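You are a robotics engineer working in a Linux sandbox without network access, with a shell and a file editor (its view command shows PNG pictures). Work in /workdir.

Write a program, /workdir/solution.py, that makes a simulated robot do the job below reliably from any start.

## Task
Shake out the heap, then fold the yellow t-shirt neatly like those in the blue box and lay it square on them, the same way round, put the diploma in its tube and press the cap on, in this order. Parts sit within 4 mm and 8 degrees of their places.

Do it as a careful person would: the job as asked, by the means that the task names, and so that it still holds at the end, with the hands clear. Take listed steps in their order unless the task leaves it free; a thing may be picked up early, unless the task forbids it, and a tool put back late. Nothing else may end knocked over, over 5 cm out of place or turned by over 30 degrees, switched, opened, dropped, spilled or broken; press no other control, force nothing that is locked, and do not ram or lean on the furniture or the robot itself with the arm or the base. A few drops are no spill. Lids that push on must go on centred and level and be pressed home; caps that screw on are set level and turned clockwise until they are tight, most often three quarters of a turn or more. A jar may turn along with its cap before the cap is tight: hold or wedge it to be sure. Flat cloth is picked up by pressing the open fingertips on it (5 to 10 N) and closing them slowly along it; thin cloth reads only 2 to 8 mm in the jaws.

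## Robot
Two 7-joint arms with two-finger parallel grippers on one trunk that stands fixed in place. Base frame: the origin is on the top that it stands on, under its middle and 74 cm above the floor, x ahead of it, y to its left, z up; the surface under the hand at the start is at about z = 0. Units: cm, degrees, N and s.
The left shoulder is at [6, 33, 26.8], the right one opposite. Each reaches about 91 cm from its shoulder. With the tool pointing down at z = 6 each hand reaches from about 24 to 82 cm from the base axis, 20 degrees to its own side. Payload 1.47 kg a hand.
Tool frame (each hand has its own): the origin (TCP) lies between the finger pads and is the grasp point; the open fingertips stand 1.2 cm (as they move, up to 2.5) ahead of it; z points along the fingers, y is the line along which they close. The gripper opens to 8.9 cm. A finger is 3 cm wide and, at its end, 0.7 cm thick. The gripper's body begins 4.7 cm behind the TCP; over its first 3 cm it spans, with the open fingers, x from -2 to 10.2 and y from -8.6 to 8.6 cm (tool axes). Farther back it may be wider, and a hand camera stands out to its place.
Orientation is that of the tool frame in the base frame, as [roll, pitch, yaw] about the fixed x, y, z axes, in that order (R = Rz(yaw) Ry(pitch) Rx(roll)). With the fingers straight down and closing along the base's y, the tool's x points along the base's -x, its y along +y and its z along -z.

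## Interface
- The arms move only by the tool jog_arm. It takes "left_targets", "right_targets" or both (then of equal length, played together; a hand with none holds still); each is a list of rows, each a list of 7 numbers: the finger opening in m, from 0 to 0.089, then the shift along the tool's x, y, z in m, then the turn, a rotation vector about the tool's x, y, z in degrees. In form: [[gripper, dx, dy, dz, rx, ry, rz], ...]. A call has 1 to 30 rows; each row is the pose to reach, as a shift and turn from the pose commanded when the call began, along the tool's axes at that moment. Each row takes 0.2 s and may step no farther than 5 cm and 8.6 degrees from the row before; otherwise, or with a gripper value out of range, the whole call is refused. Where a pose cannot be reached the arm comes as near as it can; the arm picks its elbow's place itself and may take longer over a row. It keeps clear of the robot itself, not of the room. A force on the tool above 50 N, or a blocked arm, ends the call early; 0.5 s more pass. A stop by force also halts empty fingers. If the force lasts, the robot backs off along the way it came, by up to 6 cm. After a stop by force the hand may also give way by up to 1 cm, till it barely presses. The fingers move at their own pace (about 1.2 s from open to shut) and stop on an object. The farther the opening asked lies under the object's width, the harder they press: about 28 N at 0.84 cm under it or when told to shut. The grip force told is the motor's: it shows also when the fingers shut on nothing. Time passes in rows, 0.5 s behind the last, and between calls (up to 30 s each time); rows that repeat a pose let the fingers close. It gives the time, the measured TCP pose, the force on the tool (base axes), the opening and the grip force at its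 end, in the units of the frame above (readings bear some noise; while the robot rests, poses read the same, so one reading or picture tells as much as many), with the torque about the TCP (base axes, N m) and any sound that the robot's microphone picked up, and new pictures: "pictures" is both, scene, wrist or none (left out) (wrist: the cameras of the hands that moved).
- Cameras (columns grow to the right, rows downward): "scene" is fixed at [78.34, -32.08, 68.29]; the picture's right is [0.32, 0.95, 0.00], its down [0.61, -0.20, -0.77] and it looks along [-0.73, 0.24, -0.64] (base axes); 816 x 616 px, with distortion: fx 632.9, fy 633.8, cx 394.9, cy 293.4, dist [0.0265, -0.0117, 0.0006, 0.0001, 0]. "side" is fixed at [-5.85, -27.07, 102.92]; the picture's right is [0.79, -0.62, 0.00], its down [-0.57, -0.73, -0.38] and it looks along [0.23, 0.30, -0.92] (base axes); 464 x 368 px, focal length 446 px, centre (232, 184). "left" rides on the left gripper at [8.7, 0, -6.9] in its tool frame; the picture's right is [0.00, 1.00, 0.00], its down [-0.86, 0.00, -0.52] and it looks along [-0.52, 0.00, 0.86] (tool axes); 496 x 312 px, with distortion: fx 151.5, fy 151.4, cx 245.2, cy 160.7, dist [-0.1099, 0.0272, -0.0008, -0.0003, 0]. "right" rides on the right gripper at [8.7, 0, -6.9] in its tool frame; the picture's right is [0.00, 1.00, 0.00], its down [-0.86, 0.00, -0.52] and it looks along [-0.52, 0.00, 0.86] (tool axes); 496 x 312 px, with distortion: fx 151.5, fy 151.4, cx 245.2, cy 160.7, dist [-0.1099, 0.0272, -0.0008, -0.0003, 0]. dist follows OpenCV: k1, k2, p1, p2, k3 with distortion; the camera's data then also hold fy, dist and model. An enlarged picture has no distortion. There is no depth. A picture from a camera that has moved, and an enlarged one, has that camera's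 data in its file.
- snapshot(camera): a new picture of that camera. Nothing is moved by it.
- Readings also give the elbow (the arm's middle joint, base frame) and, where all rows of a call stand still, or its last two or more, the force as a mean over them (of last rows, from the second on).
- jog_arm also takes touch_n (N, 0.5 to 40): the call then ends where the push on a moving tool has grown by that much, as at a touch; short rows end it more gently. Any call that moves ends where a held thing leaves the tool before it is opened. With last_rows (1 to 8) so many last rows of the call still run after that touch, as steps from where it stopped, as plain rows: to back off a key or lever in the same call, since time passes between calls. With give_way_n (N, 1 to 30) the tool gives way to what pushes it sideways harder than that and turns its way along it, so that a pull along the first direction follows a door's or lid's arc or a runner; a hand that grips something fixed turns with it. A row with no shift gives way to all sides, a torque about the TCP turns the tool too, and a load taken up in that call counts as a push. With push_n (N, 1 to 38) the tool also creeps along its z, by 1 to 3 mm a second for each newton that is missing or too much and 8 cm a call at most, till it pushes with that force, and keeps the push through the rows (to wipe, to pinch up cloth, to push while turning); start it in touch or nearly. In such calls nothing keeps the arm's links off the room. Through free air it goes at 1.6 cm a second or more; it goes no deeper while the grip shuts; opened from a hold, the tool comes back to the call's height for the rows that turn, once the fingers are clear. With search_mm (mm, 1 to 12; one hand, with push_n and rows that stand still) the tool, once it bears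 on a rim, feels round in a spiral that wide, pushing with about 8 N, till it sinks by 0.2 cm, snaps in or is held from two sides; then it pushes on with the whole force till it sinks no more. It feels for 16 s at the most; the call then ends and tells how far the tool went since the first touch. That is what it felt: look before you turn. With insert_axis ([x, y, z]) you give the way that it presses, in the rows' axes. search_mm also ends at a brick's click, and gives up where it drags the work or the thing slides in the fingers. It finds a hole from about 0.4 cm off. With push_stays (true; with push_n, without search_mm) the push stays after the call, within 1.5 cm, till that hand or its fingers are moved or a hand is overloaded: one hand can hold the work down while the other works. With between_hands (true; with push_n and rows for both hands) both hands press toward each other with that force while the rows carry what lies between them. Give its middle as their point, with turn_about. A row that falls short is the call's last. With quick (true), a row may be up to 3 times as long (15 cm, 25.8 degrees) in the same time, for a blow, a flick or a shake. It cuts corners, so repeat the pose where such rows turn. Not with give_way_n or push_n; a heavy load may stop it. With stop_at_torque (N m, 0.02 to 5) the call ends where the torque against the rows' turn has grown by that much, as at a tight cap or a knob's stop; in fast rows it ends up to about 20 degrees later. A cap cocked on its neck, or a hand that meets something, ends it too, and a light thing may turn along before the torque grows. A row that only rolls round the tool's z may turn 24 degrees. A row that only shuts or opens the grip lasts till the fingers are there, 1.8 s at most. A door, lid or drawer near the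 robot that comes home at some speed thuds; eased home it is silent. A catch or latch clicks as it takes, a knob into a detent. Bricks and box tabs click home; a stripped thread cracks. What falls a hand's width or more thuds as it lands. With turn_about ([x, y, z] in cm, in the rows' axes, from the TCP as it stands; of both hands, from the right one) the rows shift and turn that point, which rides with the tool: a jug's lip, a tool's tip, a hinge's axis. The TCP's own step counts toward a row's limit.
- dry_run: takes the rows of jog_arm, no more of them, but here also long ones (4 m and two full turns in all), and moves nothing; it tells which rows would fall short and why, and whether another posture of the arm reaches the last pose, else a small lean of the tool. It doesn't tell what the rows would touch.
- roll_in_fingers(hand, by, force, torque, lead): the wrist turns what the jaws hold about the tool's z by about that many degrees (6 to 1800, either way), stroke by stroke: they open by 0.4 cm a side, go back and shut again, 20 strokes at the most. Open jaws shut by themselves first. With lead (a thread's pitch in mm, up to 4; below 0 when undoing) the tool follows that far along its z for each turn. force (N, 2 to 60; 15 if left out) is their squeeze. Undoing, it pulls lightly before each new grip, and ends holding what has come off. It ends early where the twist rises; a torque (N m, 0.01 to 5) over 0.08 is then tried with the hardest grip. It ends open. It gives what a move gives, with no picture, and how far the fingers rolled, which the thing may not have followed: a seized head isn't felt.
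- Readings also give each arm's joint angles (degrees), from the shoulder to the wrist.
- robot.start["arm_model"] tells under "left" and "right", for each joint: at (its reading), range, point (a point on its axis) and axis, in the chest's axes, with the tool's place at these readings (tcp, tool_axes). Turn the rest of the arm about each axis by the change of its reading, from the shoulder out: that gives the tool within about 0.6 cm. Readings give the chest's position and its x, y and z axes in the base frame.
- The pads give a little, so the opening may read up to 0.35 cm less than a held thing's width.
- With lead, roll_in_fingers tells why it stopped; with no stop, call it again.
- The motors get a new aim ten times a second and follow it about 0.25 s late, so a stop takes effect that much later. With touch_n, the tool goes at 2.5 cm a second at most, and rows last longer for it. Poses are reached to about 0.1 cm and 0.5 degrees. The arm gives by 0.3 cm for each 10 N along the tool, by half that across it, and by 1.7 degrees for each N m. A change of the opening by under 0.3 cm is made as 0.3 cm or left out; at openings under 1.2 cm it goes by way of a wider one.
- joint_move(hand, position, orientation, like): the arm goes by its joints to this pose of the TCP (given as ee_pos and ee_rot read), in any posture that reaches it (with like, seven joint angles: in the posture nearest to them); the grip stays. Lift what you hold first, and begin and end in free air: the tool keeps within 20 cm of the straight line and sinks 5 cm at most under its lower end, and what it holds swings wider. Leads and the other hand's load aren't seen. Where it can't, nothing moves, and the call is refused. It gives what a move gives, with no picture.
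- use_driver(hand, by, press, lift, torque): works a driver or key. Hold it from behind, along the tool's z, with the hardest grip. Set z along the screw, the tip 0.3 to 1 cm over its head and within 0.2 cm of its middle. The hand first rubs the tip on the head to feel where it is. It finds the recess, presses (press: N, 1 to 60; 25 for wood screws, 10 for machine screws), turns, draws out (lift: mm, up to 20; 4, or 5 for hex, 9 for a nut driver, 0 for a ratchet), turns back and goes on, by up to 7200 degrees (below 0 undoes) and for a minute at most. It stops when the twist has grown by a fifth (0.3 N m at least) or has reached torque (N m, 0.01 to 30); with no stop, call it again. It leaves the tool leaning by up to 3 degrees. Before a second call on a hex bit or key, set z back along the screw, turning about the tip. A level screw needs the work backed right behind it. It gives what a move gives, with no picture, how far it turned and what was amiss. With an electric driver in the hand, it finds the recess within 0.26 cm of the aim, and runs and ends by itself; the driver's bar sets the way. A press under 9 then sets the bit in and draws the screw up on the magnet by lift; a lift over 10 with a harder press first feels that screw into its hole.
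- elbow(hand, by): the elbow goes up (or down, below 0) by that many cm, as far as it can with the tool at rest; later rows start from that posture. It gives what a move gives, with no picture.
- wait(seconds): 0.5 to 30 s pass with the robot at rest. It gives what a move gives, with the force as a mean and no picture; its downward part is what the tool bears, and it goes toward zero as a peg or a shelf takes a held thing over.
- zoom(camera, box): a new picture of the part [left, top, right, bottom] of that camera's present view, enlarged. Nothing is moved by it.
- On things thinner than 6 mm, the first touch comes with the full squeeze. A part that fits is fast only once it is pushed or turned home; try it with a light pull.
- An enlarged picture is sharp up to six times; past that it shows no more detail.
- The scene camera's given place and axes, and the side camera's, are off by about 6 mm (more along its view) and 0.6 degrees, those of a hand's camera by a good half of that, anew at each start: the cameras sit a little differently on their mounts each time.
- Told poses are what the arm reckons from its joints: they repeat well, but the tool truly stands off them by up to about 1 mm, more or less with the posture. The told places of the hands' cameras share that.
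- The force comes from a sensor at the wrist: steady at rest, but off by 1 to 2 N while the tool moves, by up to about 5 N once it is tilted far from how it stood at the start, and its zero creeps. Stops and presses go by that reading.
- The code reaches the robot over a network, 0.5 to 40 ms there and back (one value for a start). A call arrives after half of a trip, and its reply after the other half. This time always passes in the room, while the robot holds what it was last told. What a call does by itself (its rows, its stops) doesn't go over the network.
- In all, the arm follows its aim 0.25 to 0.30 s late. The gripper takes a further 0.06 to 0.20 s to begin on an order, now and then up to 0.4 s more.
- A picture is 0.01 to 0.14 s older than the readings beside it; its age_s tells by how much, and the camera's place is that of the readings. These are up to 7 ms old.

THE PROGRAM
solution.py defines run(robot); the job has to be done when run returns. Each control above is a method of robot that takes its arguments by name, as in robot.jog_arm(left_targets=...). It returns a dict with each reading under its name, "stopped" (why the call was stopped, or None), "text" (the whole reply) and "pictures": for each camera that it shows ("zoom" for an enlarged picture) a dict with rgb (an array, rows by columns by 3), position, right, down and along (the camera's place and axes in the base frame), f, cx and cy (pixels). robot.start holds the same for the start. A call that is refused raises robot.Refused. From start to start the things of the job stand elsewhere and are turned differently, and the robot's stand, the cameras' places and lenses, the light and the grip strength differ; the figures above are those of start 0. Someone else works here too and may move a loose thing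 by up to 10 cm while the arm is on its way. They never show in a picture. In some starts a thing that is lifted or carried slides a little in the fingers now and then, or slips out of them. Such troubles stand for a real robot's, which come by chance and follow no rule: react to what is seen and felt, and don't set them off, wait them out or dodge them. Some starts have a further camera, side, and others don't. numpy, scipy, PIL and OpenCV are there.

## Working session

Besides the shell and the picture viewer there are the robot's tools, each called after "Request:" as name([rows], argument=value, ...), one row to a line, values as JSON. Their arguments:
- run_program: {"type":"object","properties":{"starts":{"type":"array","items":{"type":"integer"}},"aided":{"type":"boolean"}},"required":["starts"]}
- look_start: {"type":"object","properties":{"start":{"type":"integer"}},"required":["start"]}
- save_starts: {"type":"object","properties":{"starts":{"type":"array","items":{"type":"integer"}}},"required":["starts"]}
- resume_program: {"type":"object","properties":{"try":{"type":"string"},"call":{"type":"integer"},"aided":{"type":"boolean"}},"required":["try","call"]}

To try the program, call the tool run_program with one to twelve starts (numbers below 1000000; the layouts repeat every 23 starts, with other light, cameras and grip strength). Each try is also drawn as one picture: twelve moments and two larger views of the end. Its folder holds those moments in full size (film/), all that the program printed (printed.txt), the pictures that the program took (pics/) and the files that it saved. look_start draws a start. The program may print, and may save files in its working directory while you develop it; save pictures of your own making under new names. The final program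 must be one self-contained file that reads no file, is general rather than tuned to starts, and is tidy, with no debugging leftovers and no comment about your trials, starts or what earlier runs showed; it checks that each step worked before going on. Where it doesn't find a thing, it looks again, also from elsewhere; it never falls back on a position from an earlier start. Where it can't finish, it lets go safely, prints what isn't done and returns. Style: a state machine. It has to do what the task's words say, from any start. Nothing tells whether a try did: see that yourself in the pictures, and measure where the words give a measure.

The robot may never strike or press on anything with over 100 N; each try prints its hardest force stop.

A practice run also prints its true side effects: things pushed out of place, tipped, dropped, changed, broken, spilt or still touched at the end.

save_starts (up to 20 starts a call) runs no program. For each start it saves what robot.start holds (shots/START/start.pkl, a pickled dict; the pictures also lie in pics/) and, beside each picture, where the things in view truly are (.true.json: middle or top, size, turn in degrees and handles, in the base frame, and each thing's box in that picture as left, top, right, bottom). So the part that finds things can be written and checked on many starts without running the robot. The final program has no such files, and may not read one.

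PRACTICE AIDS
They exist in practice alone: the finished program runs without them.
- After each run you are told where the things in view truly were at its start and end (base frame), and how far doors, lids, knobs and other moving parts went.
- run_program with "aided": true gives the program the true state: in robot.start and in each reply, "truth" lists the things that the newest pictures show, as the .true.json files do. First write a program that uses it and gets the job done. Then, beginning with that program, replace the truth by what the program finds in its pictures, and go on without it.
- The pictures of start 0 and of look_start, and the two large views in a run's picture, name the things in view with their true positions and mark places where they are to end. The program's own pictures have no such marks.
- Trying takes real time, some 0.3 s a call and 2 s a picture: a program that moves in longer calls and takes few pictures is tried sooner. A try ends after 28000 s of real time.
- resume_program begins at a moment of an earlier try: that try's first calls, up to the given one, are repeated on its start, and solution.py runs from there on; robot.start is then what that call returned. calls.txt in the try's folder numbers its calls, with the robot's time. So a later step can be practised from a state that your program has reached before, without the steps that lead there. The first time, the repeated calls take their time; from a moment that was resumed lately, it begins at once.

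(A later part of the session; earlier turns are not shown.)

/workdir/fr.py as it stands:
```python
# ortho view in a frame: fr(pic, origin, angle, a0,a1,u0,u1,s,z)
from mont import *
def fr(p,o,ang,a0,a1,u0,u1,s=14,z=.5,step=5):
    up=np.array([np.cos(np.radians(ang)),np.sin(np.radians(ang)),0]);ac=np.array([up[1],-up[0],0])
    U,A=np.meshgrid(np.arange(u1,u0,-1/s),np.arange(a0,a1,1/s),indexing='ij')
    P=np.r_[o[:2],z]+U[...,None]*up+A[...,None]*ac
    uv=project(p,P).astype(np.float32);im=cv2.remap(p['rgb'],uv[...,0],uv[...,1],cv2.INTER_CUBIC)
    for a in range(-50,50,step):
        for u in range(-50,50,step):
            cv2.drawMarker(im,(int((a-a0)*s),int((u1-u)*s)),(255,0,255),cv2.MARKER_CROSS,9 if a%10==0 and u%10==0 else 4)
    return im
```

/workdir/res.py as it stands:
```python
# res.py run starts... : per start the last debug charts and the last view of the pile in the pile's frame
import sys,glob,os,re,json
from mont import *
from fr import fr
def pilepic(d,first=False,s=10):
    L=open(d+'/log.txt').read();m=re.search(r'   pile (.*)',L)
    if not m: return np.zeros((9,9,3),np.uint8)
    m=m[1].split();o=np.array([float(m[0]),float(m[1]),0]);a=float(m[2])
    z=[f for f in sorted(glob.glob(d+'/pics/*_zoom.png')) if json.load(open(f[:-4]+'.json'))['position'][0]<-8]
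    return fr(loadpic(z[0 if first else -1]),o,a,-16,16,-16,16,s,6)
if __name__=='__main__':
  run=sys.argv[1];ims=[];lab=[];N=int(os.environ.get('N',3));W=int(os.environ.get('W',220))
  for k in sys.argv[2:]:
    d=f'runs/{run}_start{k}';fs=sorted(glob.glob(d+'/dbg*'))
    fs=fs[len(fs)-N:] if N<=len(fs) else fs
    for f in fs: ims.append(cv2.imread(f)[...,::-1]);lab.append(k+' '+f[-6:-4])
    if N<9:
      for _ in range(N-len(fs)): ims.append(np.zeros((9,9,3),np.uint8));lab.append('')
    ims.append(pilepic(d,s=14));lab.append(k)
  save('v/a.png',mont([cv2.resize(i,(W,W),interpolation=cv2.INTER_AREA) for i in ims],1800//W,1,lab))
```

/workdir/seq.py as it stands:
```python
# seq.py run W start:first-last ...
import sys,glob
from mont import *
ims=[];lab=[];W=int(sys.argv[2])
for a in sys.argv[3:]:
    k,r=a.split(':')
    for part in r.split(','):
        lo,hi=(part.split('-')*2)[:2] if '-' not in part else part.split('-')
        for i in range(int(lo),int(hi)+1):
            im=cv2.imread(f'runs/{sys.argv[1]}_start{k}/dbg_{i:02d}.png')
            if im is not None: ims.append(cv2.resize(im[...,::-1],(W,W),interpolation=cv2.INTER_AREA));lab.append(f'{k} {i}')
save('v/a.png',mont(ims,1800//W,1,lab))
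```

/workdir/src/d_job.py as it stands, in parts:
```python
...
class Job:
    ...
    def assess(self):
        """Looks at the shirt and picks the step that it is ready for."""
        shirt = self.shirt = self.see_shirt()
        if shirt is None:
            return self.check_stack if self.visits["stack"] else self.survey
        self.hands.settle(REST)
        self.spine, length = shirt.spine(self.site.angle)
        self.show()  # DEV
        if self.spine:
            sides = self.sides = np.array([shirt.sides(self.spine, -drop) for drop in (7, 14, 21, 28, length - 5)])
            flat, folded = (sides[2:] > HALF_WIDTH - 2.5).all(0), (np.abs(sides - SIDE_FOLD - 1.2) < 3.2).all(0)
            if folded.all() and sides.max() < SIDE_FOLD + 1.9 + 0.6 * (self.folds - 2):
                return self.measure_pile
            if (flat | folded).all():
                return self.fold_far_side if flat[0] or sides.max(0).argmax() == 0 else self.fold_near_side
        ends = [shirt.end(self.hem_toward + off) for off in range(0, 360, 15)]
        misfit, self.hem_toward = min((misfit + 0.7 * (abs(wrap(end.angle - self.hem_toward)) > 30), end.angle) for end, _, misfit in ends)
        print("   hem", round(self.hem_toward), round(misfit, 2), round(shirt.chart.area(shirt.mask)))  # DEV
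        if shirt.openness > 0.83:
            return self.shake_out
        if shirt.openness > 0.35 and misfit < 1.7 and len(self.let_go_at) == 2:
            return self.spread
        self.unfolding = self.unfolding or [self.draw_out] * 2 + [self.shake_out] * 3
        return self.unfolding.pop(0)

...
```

```bash
cd /workdir; grep -v truth runs/020_start5/log.txt | grep -n -A12 "STATE draw_out" | sed -n 14,44p | cut -c1-260; grep -v truth runs/020_start5/log.txt | sed -n 45,47p | cut -c1-300
```

```text
--
68:STATE draw_out
69-[154.2|1420] pinch l:[8.6,17.2,1.3] [-173,36,4] F[0.5,-0.1,0.5] w4.00 <0 2.3>   Q [56,-16,-13,174,31,50,-156]
70-[162.6|1530] pinch l:[8.4,17.0,1.2] [-173,35,5] F[0.2,-2.5,10.0] w0.53    Q [56,-16,-13,175,32,49,-156]
71-[168.0|1598] draw_out l:[26.4,-26.8,52.9] [-158,-5,34] F[0.6,-1.5,-1.1] w0.48 r:[46.0,-38.0,28.1] [90,0,0] F[0.4,-0.2,-0.2] w2.97    Q [57,12,15,63,3,72,-88] [41,-21,-41,119,-14,77,-85]
72-[173.2|1668] draw_out l:[19.0,18.6,2.0] [-158,3,-19] F[-0.3,0.1,0.4] w0.44 r:[46.0,-38.0,28.0] [90,0,0] F[0.4,-0.1,-0.1] w2.97    Q [48,-16,9,167,-8,47,-96] [41,-21,-41,119,-14,77,-85]
73-STATE assess
74-[176.8|1715] look l:[44.0,21.9,28.0] [-90,0,0] F[0.0,0.0,-0.7] w0.44 r:[24.0,-10.0,40.1] [90,0,-15] F[0.2,0.1,-0.3] w8.89 <0 2.6>   Q [25,-16,-8,121,-2,75,-72] [49,-43,-4,124,7,88,-43]
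75-[177.7|1732] look r:[23.9,-10.0,40.2] [90,0,-15] F[0.3,0.0,-0.3] w8.89 <0 3.3>   Q [49,-43,-4,124,8,88,-44]
76-[179.2|1752] look r:[34.1,-24.1,40.1] [90,0,-15] F[0.0,-0.4,0.1] w8.89 <0 3.3>   Q [46,-40,-24,117,-2,94,-65]
77-[182.2|1785] look r:[30.0,4.0,40.1] [90,0,-15] F[0.4,0.1,-0.1] w8.89 <0 3.3>   Q [54,-16,-2,105,8,79,-38]
78-   hem -34 2.23 532
79:STATE draw_out
80-[186.6|1836] pinch l:[57.6,36.5,0.6] [-24,0,0] F[-0.2,-0.1,0.1] w4.05 <0 3.3>   Q [12,28,-16,117,12,37,-36]
81-[190.4|1845] pinch l:[57.7,36.5,0.0] [-24,0,0] F[-0.7,-0.7,7.8] w0.00    Q [11,28,-16,117,12,36,-37]
82-[192.6|1848] pinch l:[57.5,36.6,0.9] [-24,0,0] F[0.1,0.1,-0.2] w4.00    Q [12,27,-16,117,11,38,-36]
83-[196.8|1855] pinch l:[57.7,36.4,0.0] [-24,0,0] F[-1.7,-1.6,8.0] w0.00    Q [11,28,-15,117,12,36,-36]
84-[199.2|1861] pinch l:[57.5,36.6,1.0] [-24,1,0] F[0.1,0.0,-0.2] w4.00    Q [11,27,-16,117,11,39,-36]
85-[203.2|1867] pinch l:[57.8,36.5,0.0] [-24,0,0] F[-1.5,-0.8,8.1] w0.00    Q [11,28,-15,117,12,36,-36]
86-EXC draw_out: the cloth is not in the fingers
87-[208.3|1876] open_up l:[57.8,36.5,0.1] [-24,0,0] F[0.5,1.0,2.0] w2.49 r:[30.1,4.1,40.1] [90,0,-15] F[0.3,0.1,-0.1] w8.89    Q [11,28,-15,117,12,36,-36] [54,-16,-2,105,8,79,-38]
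88-[209.5|1879] open_up l:[57.6,36.6,4.6] [-24,0,0] F[0.0,-0.1,0.0] w2.49    Q [12,22,-17,117,9,42,-34]
89-[213.1|1885] look l:[44.1,22.0,28.0] [-30,0,0] F[0.1,-0.2,-0.1] w2.49 r:[24.0,-10.1,40.1] [90,0,-15] F[0.0,0.0,-0.2] w8.89 <0 3.3>   Q [24,-16,-7,121,-2,75,-12] [51,-43,-5,124,7,88,-43]
90-[215.2|1890] limber_up l:[44.0,22.0,27.9] [-30,0,0] F[0.2,-0.1,-0.2] w2.49    Q [18,-16,-2,121,-1,75,-13]
91-[216.8|1893] limber_up r:[30.0,-20.0,32.0] [30,0,0] F[0.0,0.1,-0.2] w8.89    Q [28,-40,0,132,0,88,-2]
--
142:STATE draw_out
143-[324.4|2540] pinch l:[14.3,16.6,1.1] [-84,2,-16] F[-0.5,0.4,0.7] w3.96 <0 2.9>   Q [43,-19,29,171,8,43,-22]
144-[332.6|2631] pinch l:[14.3,16.5,0.8] [-84,2,-16] F[-1.9,-0.4,8.6] w0.64    Q [43,-19,29,171,8,41,-22]
145-[338.0|2680] draw_out l:[26.1,-26.9,53.4] [-84,-5,34] F[0.8,-0.9,-1.1] w0.44 r:[46.1,-37.9,28.0] [90,0,0] F[0.7,0.1,-0.4] w2.99    Q [44,13,32,62,-2,72,-11] [42,-20,-42,119,-14,77,-85]
146-[340.3|2699] draw_out l:[26.1,-26.9,53.4] [-85,-5,34] F[0.6,-1.1,-1.1] w0.44    Q [43,13,33,63,-3,72,-11]
[107.6|1333] pinch l:[29.8,7.4,10.0] [-41,0,0] F[-0.2,0.2,0.0] w4.00 MISS9.4 r:[13.9,-25.7,11.8] [-6,19,9] F[-0.2,-0.1,-0.8] w4.05 MISS10.3 <0 2.1>   Q [28,-15,20,150,7,44,1] [26,-56,9,171,9,85,33]
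[108.6|1336] pinch l:[29.8,7.4,3.8] [-41,0,0] F[-0.2,0.1,0.1] w4.00 MISS3.2 r:[13.8,-25.9,8.3] [-7,24,5] F[-0.2,-0.1,-1.0] w4.05 MISS6.8    Q [26,-4,21,154,3,30,4] [23,-47,4,174,9,77,28]
EXC shake_out: a hand fell short of its goal
```

```bash
cd /workdir && for d in runs/019_start* runs/020_start{0,1,2,3,4,6,8,9,10}; do echo -n "$(basename $d): "; grep "^STATE\|   hem\|   front\|^EXC" $d/log.txt | grep -v "assess\|survey\|check_\|insert\|put_cap\|measure" | sed 's/STATE //; s/shake_out/SO/; s/draw_out/DO/; s/spread/SP/; s/fold_far_side/FF/; s/fold_near_side/FN/; s/   hem /h/; s/   front /f/; s/EXC.*/EXC/' | tr ' ' ',' | tr '\n' ' ' | cut -c1-330; echo; done
```

```text
019_start22: h29,2.4,298 SO f-1.0 h-172,0.6,657 SP h-86,0.53,1372 SO f1.0 h0,1.5,629 SO f-1.0 h-189,3.3,551 SO f-1.0 h-171,0.62,702 SP h-83,0.37,1313 SO EXC h-85,0.17,1203 SO EXC h-85,0.19,1216 SO EXC h-88,0.22,1109 press_cap 

019_start23: h-127,2.53,286 SO f1.0 h7,0.69,646 SP h-87,0.76,1352 SO f1.0 h-1,1.47,535 SP FF FN h-75,3.37,747 SO f-1.0 h-169,4.0,616 SO f-1.0 h-177,1.97,764 SO f-1.0 h-170,3.81,519 SO f-1.0 h-198,2.21,654 SO EXC h-203,3.2,348 

019_start24: h28,2.49,292 SO f-1.0 h-177,1.15,587 SP h-90,0.6,1332 SO f1.0 h-3,1.29,603 SP h-92,0.46,1226 SP h-88,1.44,1159 SP FF FN h-82,3.3,683 SO f-1.0 h-178,1.66,692 SO f-1.0 h-187,2.15,453 SO f-1.0 h-180,2.66,318 SO f-1.0 h-187,2.63,594 SO f-1.0 h-169,2.32,501 

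019_start25: h29,2.38,312 SO f1.0 h4,0.69,736 SP FF FN stack 

019_start26: h54,2.52,286 SO f1.0 h4,0.44,718 SP FF FN stack 

019_start27: h-125,2.53,276 SO f-1.0 h-179,0.31,683 SP FF FN FN stack 

019_start28: h-125,2.52,282 SO f-1.0 h-177,0.39,752 SP h-88,0.63,1314 SP h-90,0.18,1260 SP FF FN stack 

019_start29: h30,2.43,297 SO f1.0 h2,0.54,765 SP FF FN stack 

019_start30: h-126,2.53,275 SO f-1.0 h-138,3.2,238 SO f1.0 h-13,1.8,354 SO f1.0 h8,2.85,592 SO f1.0 h-8,2.19,483 SO f1.0 h15,3.43,496 SO f1.0 h-5,0.78,353 SP h-90,3.08,403 SO f1.0 h-1,2.21,405 

019_start31: h28,2.47,289 SO f1.0 h3,0.47,721 SP h-86,0.49,1314 SP EXC FF FN stack 

019_start32: h28,2.52,284 SO f1.0 h2,0.44,727 SP FF FN stack 

019_start33: h-124,2.53,276 SO f-1.0 h-178,0.45,708 SP h-88,0.62,1264 SP h-86,0.26,1255 SP h-86,0.92,559 SO f1.0 h6,4.0,537 SO f1.0 h8,3.14,407 SO f1.0 h14,2.29,684 SO f1.0 h0,0.56,684 SP h-85,0.74,1239 SO f-1.0 h-182,0.64,630 SP FF FN stack 

020_start0: h23,2.88,280 SO f-1.0,40 h-177,0.25,730 SP FF FN stack 

020_start1: h29,2.58,280 SO f1.0,40 h-1,0.27,673 SP FF FN stack 

020_start2: h28,2.45,294 SO f1.0,40 h2,0.53,763 SP FF FN stack 

020_start3: h29,2.46,292 SO f1.0,40 h1,0.48,742 SP FF FN stack 

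020_start4: h12,2.86,274 SO f-1.0,38 h-178,0.27,714 SP FF FN stack 

020_start6: h29,2.56,283 SO f1.0,38 EXC DO h16,2.24,462 SO f-1.0,45 h-198,1.89,741 SO f1.0,46 h4,0.46,721 SP FF FN stack 

020_start8: h29,2.45,297 SO f1.0,40 h1,0.54,754 SP EXC DO h-207,1.78,620 SO f-1.0,49 h-150,2.3,686 SO h-146,2.03,802 SO f1.0,44 h5,1.06,923 SP FF FN stack 

020_start9: h28,2.49,289 SO f1.0,38 h6,0.55,702 SP FF FN EXC h4,3.19,483 DO h0,2.66,542 DO h8,2.38,551 SO f-1.0,41 h-150,1.44,615 SP h1,2.17,1195 SO f1.0,31 h7,0.93,690 SP h-82,1.08,1169 SO f-1.0,31 h-184,1.46,760 SP h-86,1.12,1154 SO f-1.0,31 h-189,1.12,796 SP h-88,0.5,1169 SO f-1.0,32 h-183,0.99,815 SP h-81,1.18,1214 SO f-1.0,31 h-182,1.0

020_start10: h10,2.89,279 SO f-1.0,40 h-177,0.38,737 SP FF FN stack EXC DO h-1,2.42,363 SO f-1.0,26 h17,1.7,439 SO f-1.0,41 h-187,1.09,642 SP h73,1.58,1236 SO f-1.0,32 h-181,0.68,737 SP FF FN stack 
```

```bash
cd /workdir && python seq.py 020 200 9:1-18 7:1-9 12:5-18 5:1-4
```

```text
(no output)
```

View /workdir/v/a.png

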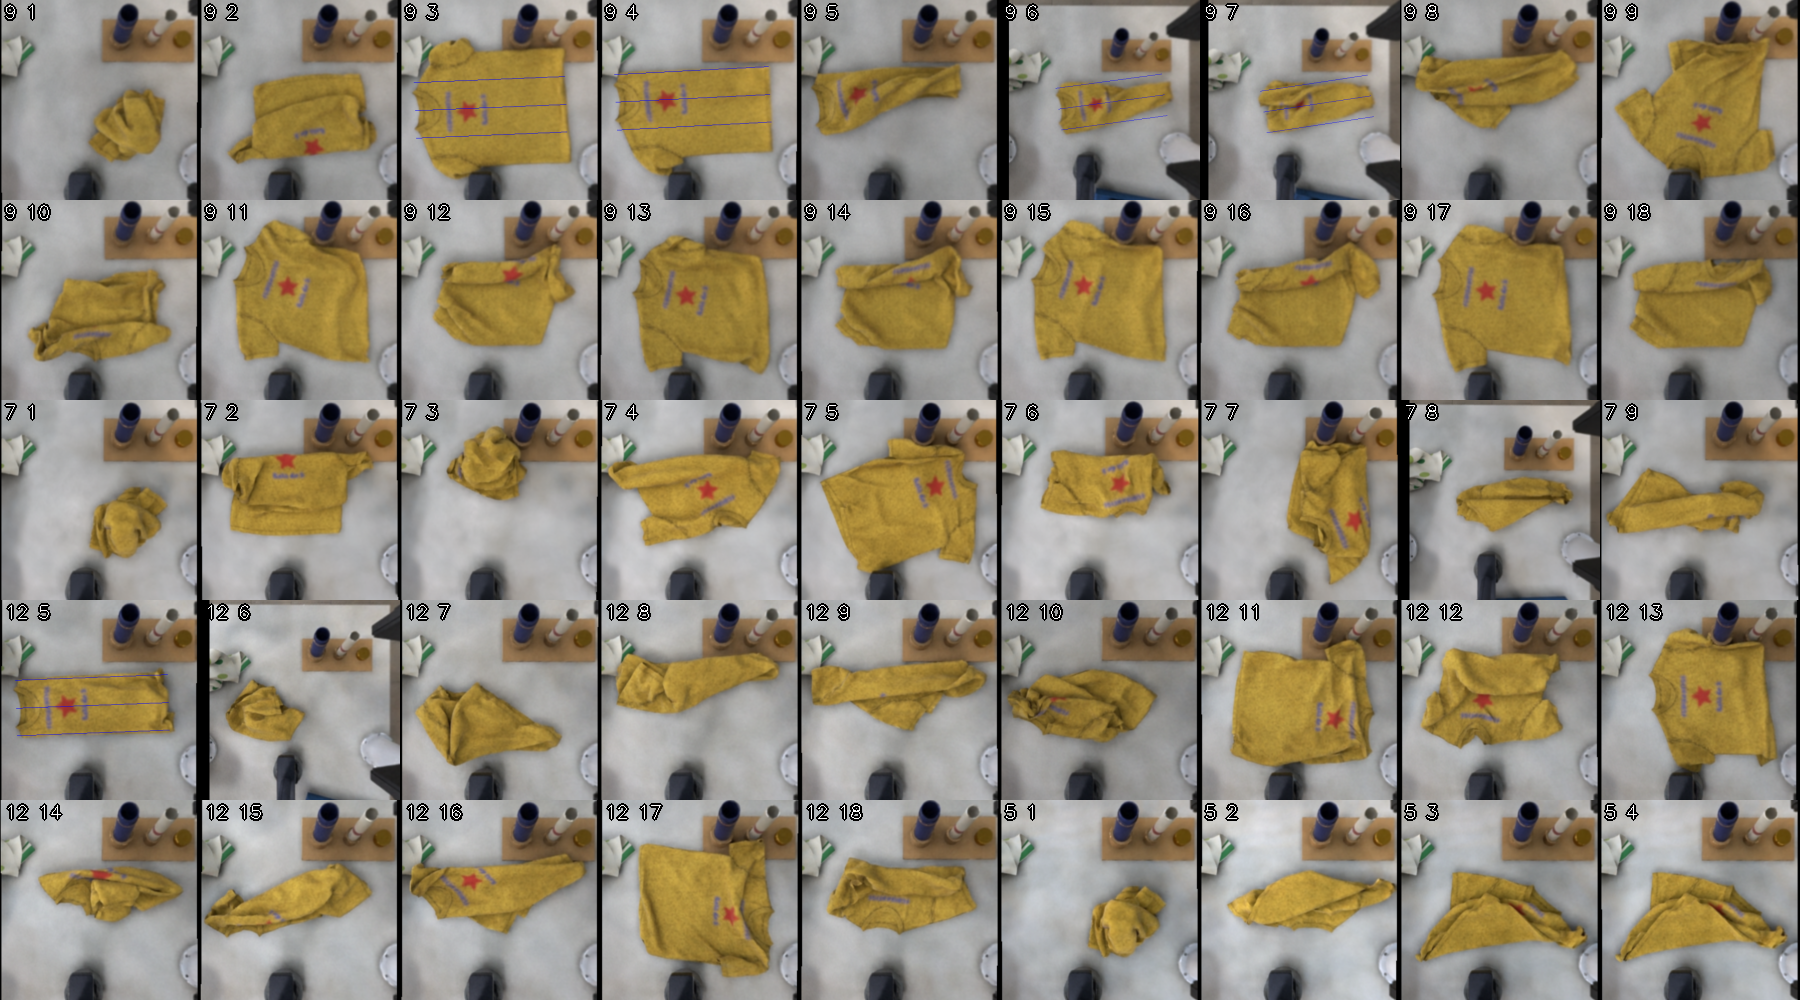

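```bash
cd /workdir && for s in 0 1 2 3 4 6 8 9 10 12; do d=runs/020_start$s; grep "^VAR" $d/log.txt | sed "s/'//g; s/, high.*path//; s/slip.*//" ; grep "SHOW\|RESULT" $d/log.txt | tail -4 | cut -c1-130; done
```

```text
VAR 0 {lean: 20, rlean: 5, inset: 2.0: (23, 45.5, 20), second: (13, 0.8), 
   SHOW [0.9, 22.3, 92.0, 43.2, -1.2, -14.6] 18.8/17.8 16.8/17.5 15.2/15.7 15.7/15.7 16.0/16.0
   SHOW [3.2, 22.4, 92.0, 43.8, -0.8, -14.3] 7.5/18.1 7.6/19.1 7.6/15.8 7.6/15.8 7.7/15.8
   SHOW [1.6, 22.2, 90.7, 43.5, -0.7, -14.4] 7.9/8.9 8.4/8.4 8.3/8.3 8.2/8.2 8.3/8.1
   RESULT [-0.0, -0.6, 4.4, 19.6, 22.2, 2.6, 1.6, 1.4, -0.1, -2.9]
VAR 1 {lean: 20, rlean: 5, inset: 2.5: (22, 45, 20), second: (13.5, -0.3), 
   SHOW [0.6, 21.4, 92.5, 42.1, -0.9, -14.6] 17.7/18.0 18.4/18.3 15.2/16.0 15.7/15.9 15.7/15.7
   SHOW [2.8, 21.1, 93.3, 43.0, -0.6, -14.2] 7.4/18.4 7.3/20.2 7.3/16.0 7.4/15.9 7.3/16.0
   SHOW [1.8, 20.9, 93.1, 43.0, -0.0, -13.9] 7.5/8.4 7.2/7.8 7.3/7.8 7.7/7.9 7.8/7.8
   RESULT [0.1, -0.1, -2.2, 16.6, 22.4, 1.1, 1.0, 1.0, 1.0, -2.5]
VAR 2 {lean: 30, rlean: 15, inset: 2.0: (22, 45, 20), second: (13.5, -0.3), 
   SHOW [0.8, 22.0, 91.7, 41.7, -1.2, -14.5] 18.0/19.5 17.8/18.3 15.4/16.8 15.9/16.3 16.3/16.3
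   SHOW [3.3, 22.0, 91.8, 43.2, -0.7, -14.3] 8.1/19.7 8.1/19.2 7.8/16.2 8.0/15.8 7.9/15.9
   SHOW [1.9, 21.8, 92.7, 43.2, -0.4, -14.0] 8.7/7.9 8.5/7.7 8.3/8.0 8.3/8.1 8.2/8.2
   RESULT [0.1, -0.4, -2.8, 17.8, 21.8, 1.5, 0.7, -0.7, -0.7, -3.5]
VAR 3 {lean: 20, rlean: 15, inset: 2.5: (23, 45.5, 20), second: (13, 0.8), 
   SHOW [-1.3, 21.4, 94.9, 42.3, -1.0, -14.7] 18.9/18.4 19.2/17.4 15.6/16.4 15.8/16.1 16.1/16.1
   SHOW [1.6, 21.5, 95.0, 43.0, -0.7, -14.3] 7.2/19.4 7.4/20.2 7.6/16.3 7.8/16.1 8.2/15.8
   SHOW [-0.7, 21.3, 95.9, 42.7, -0.2, -14.1] 8.3/8.4 8.3/8.3 8.6/8.4 8.7/8.6 8.7/8.7
   RESULT [0.1, -0.8, -1.3, 17.5, 21.6, 1.1, 1.1, -0.2, 0.1, -3.2]
VAR 4 {lean: 20, rlean: 5, inset: 2.0: (23, 45.5, 20), second: (13.5, -0.3), 
   SHOW [1.5, 21.6, 92.7, 41.9, -0.4, -14.7] 17.5/18.8 21.4/18.9 15.4/16.2 15.5/15.9 15.9/15.8
   SHOW [4.4, 21.2, 92.5, 42.9, -0.6, -14.3] 8.4/19.6 8.3/20.7 8.4/16.0 8.7/15.9 8.7/15.9
   SHOW [3.6, 21.0, 93.3, 43.2, -1.1, -13.8] 8.3/7.1 8.0/7.3 7.8/7.7 7.8/7.9 7.9/7.9
   RESULT [0.0, 0.9, -1.6, 16.7, 22.2, 0.9, 2.4, -1.6, -1.4, -3.3]
VAR 6 {lean: 20, rlean: 15, inset: 2.0: (22, 45, 20), second: (13, 0.8), 
   SHOW [1.8, 20.5, 92.3, 41.0, -0.3, -14.6] 18.8/17.2 19.2/19.3 15.5/15.9 15.0/15.8 15.7/15.8
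   SHOW [4.7, 20.6, 92.7, 42.6, -0.2, -14.3] 7.3/17.9 7.2/22.4 7.1/15.8 7.1/15.9 7.5/15.9
   SHOW [2.7, 20.4, 92.1, 42.8, -0.0, -14.2] 7.5/8.4 7.3/7.9 7.4/7.8 7.4/7.7 7.6/7.6
   RESULT [0.4, -0.5, -2.1, 16.8, 21.8, 1.7, 1.1, -0.3, 0.2, -2.9]
VAR 8 {lean: 30, rlean: 5, inset: 2.0: (23, 45.5, 20), second: (13.5, -0.3), 
   SHOW [4.2, 21.3, 88.9, 41.8, -0.4, -15.1] 16.8/18.8 17.8/21.0 15.3/16.5 15.2/16.2 16.2/16.0
   SHOW [6.9, 21.0, 89.9, 42.7, -0.5, -14.3] 8.1/19.3 7.9/21.5 7.5/16.3 7.7/16.1 7.9/15.9
   SHOW [6.1, 21.0, 89.0, 43.0, 0.0, -14.6] 8.2/8.1 8.3/7.5 8.0/7.8 7.8/7.9 7.5/7.7
   RESULT [0.1, -0.6, -1.6, 16.8, 21.5, 0.7, 0.8, -0.3, -0.1, -3.3]
VAR 9 {lean: 20, rlean: 5, inset: 2.5: (22, 45, 20), second: (13, 0.8), 
   SHOW [0.6, 21.9, 92.3, 42.5, -0.8, -14.7] 17.9/17.9 19.4/19.0 15.6/16.5 15.9/16.0 16.1/16.2
   SHOW [2.9, 21.5, 93.0, 43.3, -0.2, -14.2] 8.1/18.3 7.9/21.0 7.8/16.0 7.7/15.8 7.7/16.0
   SHOW [-0.2, 13.5, 97.6, 39.7, -0.1, -13.9] 8.9/9.3 7.5/8.6 5.6/7.8 4.2/5.8 4.6/4.3
   SHOW [-1.4, 11.7, 98.6, 40.3, 0.7, -13.9] 10.5/8.3 8.5/7.5 6.4/6.8 6.5/6.2 4.7/4.7
VAR 10 {lean: 20, rlean: 15, inset: 2.0: (22, 45, 20), second: (13.5, -0.3), 
   SHOW [5.3, 20.0, 85.9, 40.7, -1.0, -14.5] 17.1/19.0 15.6/20.2 14.7/16.0 14.8/15.9 16.1/15.8
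   SHOW [8.2, 19.8, 85.6, 42.7, -0.7, -14.1] 7.1/19.2 6.9/21.5 7.2/15.8 7.1/15.7 7.1/15.8
   SHOW [7.7, 19.9, 83.9, 42.9, -0.0, -14.0] 7.2/8.2 7.4/8.0 7.7/8.0 7.9/8.3 8.1/8.1
   RESULT [0.1, 0.5, 5.2, 18.2, 22.0, 1.5, 1.8, 0.1, -0.6, -3.4]
VAR 12 {lean: 30, rlean: 15, inset: 2.5: (23, 45.5, 20), second: (13.5, -0.3), 
   SHOW [2.5, 20.0, 90.2, 40.2, -0.5, -14.9] 20.0/19.4 19.4/20.2 15.7/16.5 15.9/16.3 16.3/16.3
   SHOW [5.0, 19.7, 90.5, 42.2, -0.4, -14.5] 7.4/19.8 7.5/22.7 7.9/16.1 8.0/16.0 7.9/15.9
   SHOW [3.7, 19.6, 89.7, 42.4, 0.1, -14.3] 8.0/7.8 8.0/7.8 8.2/7.8 8.3/7.7 8.1/8.1
   RESULT [0.2, -0.4, 0.5, 17.1, 22.5, 1.2, 1.0, 0.8, 0.8, -3.5]
```

```bash
cd /workdir && N=0 W=360 python res.py 020 0 1 2 3 4 6 7 8 10 12
```

```text
(no output)
```

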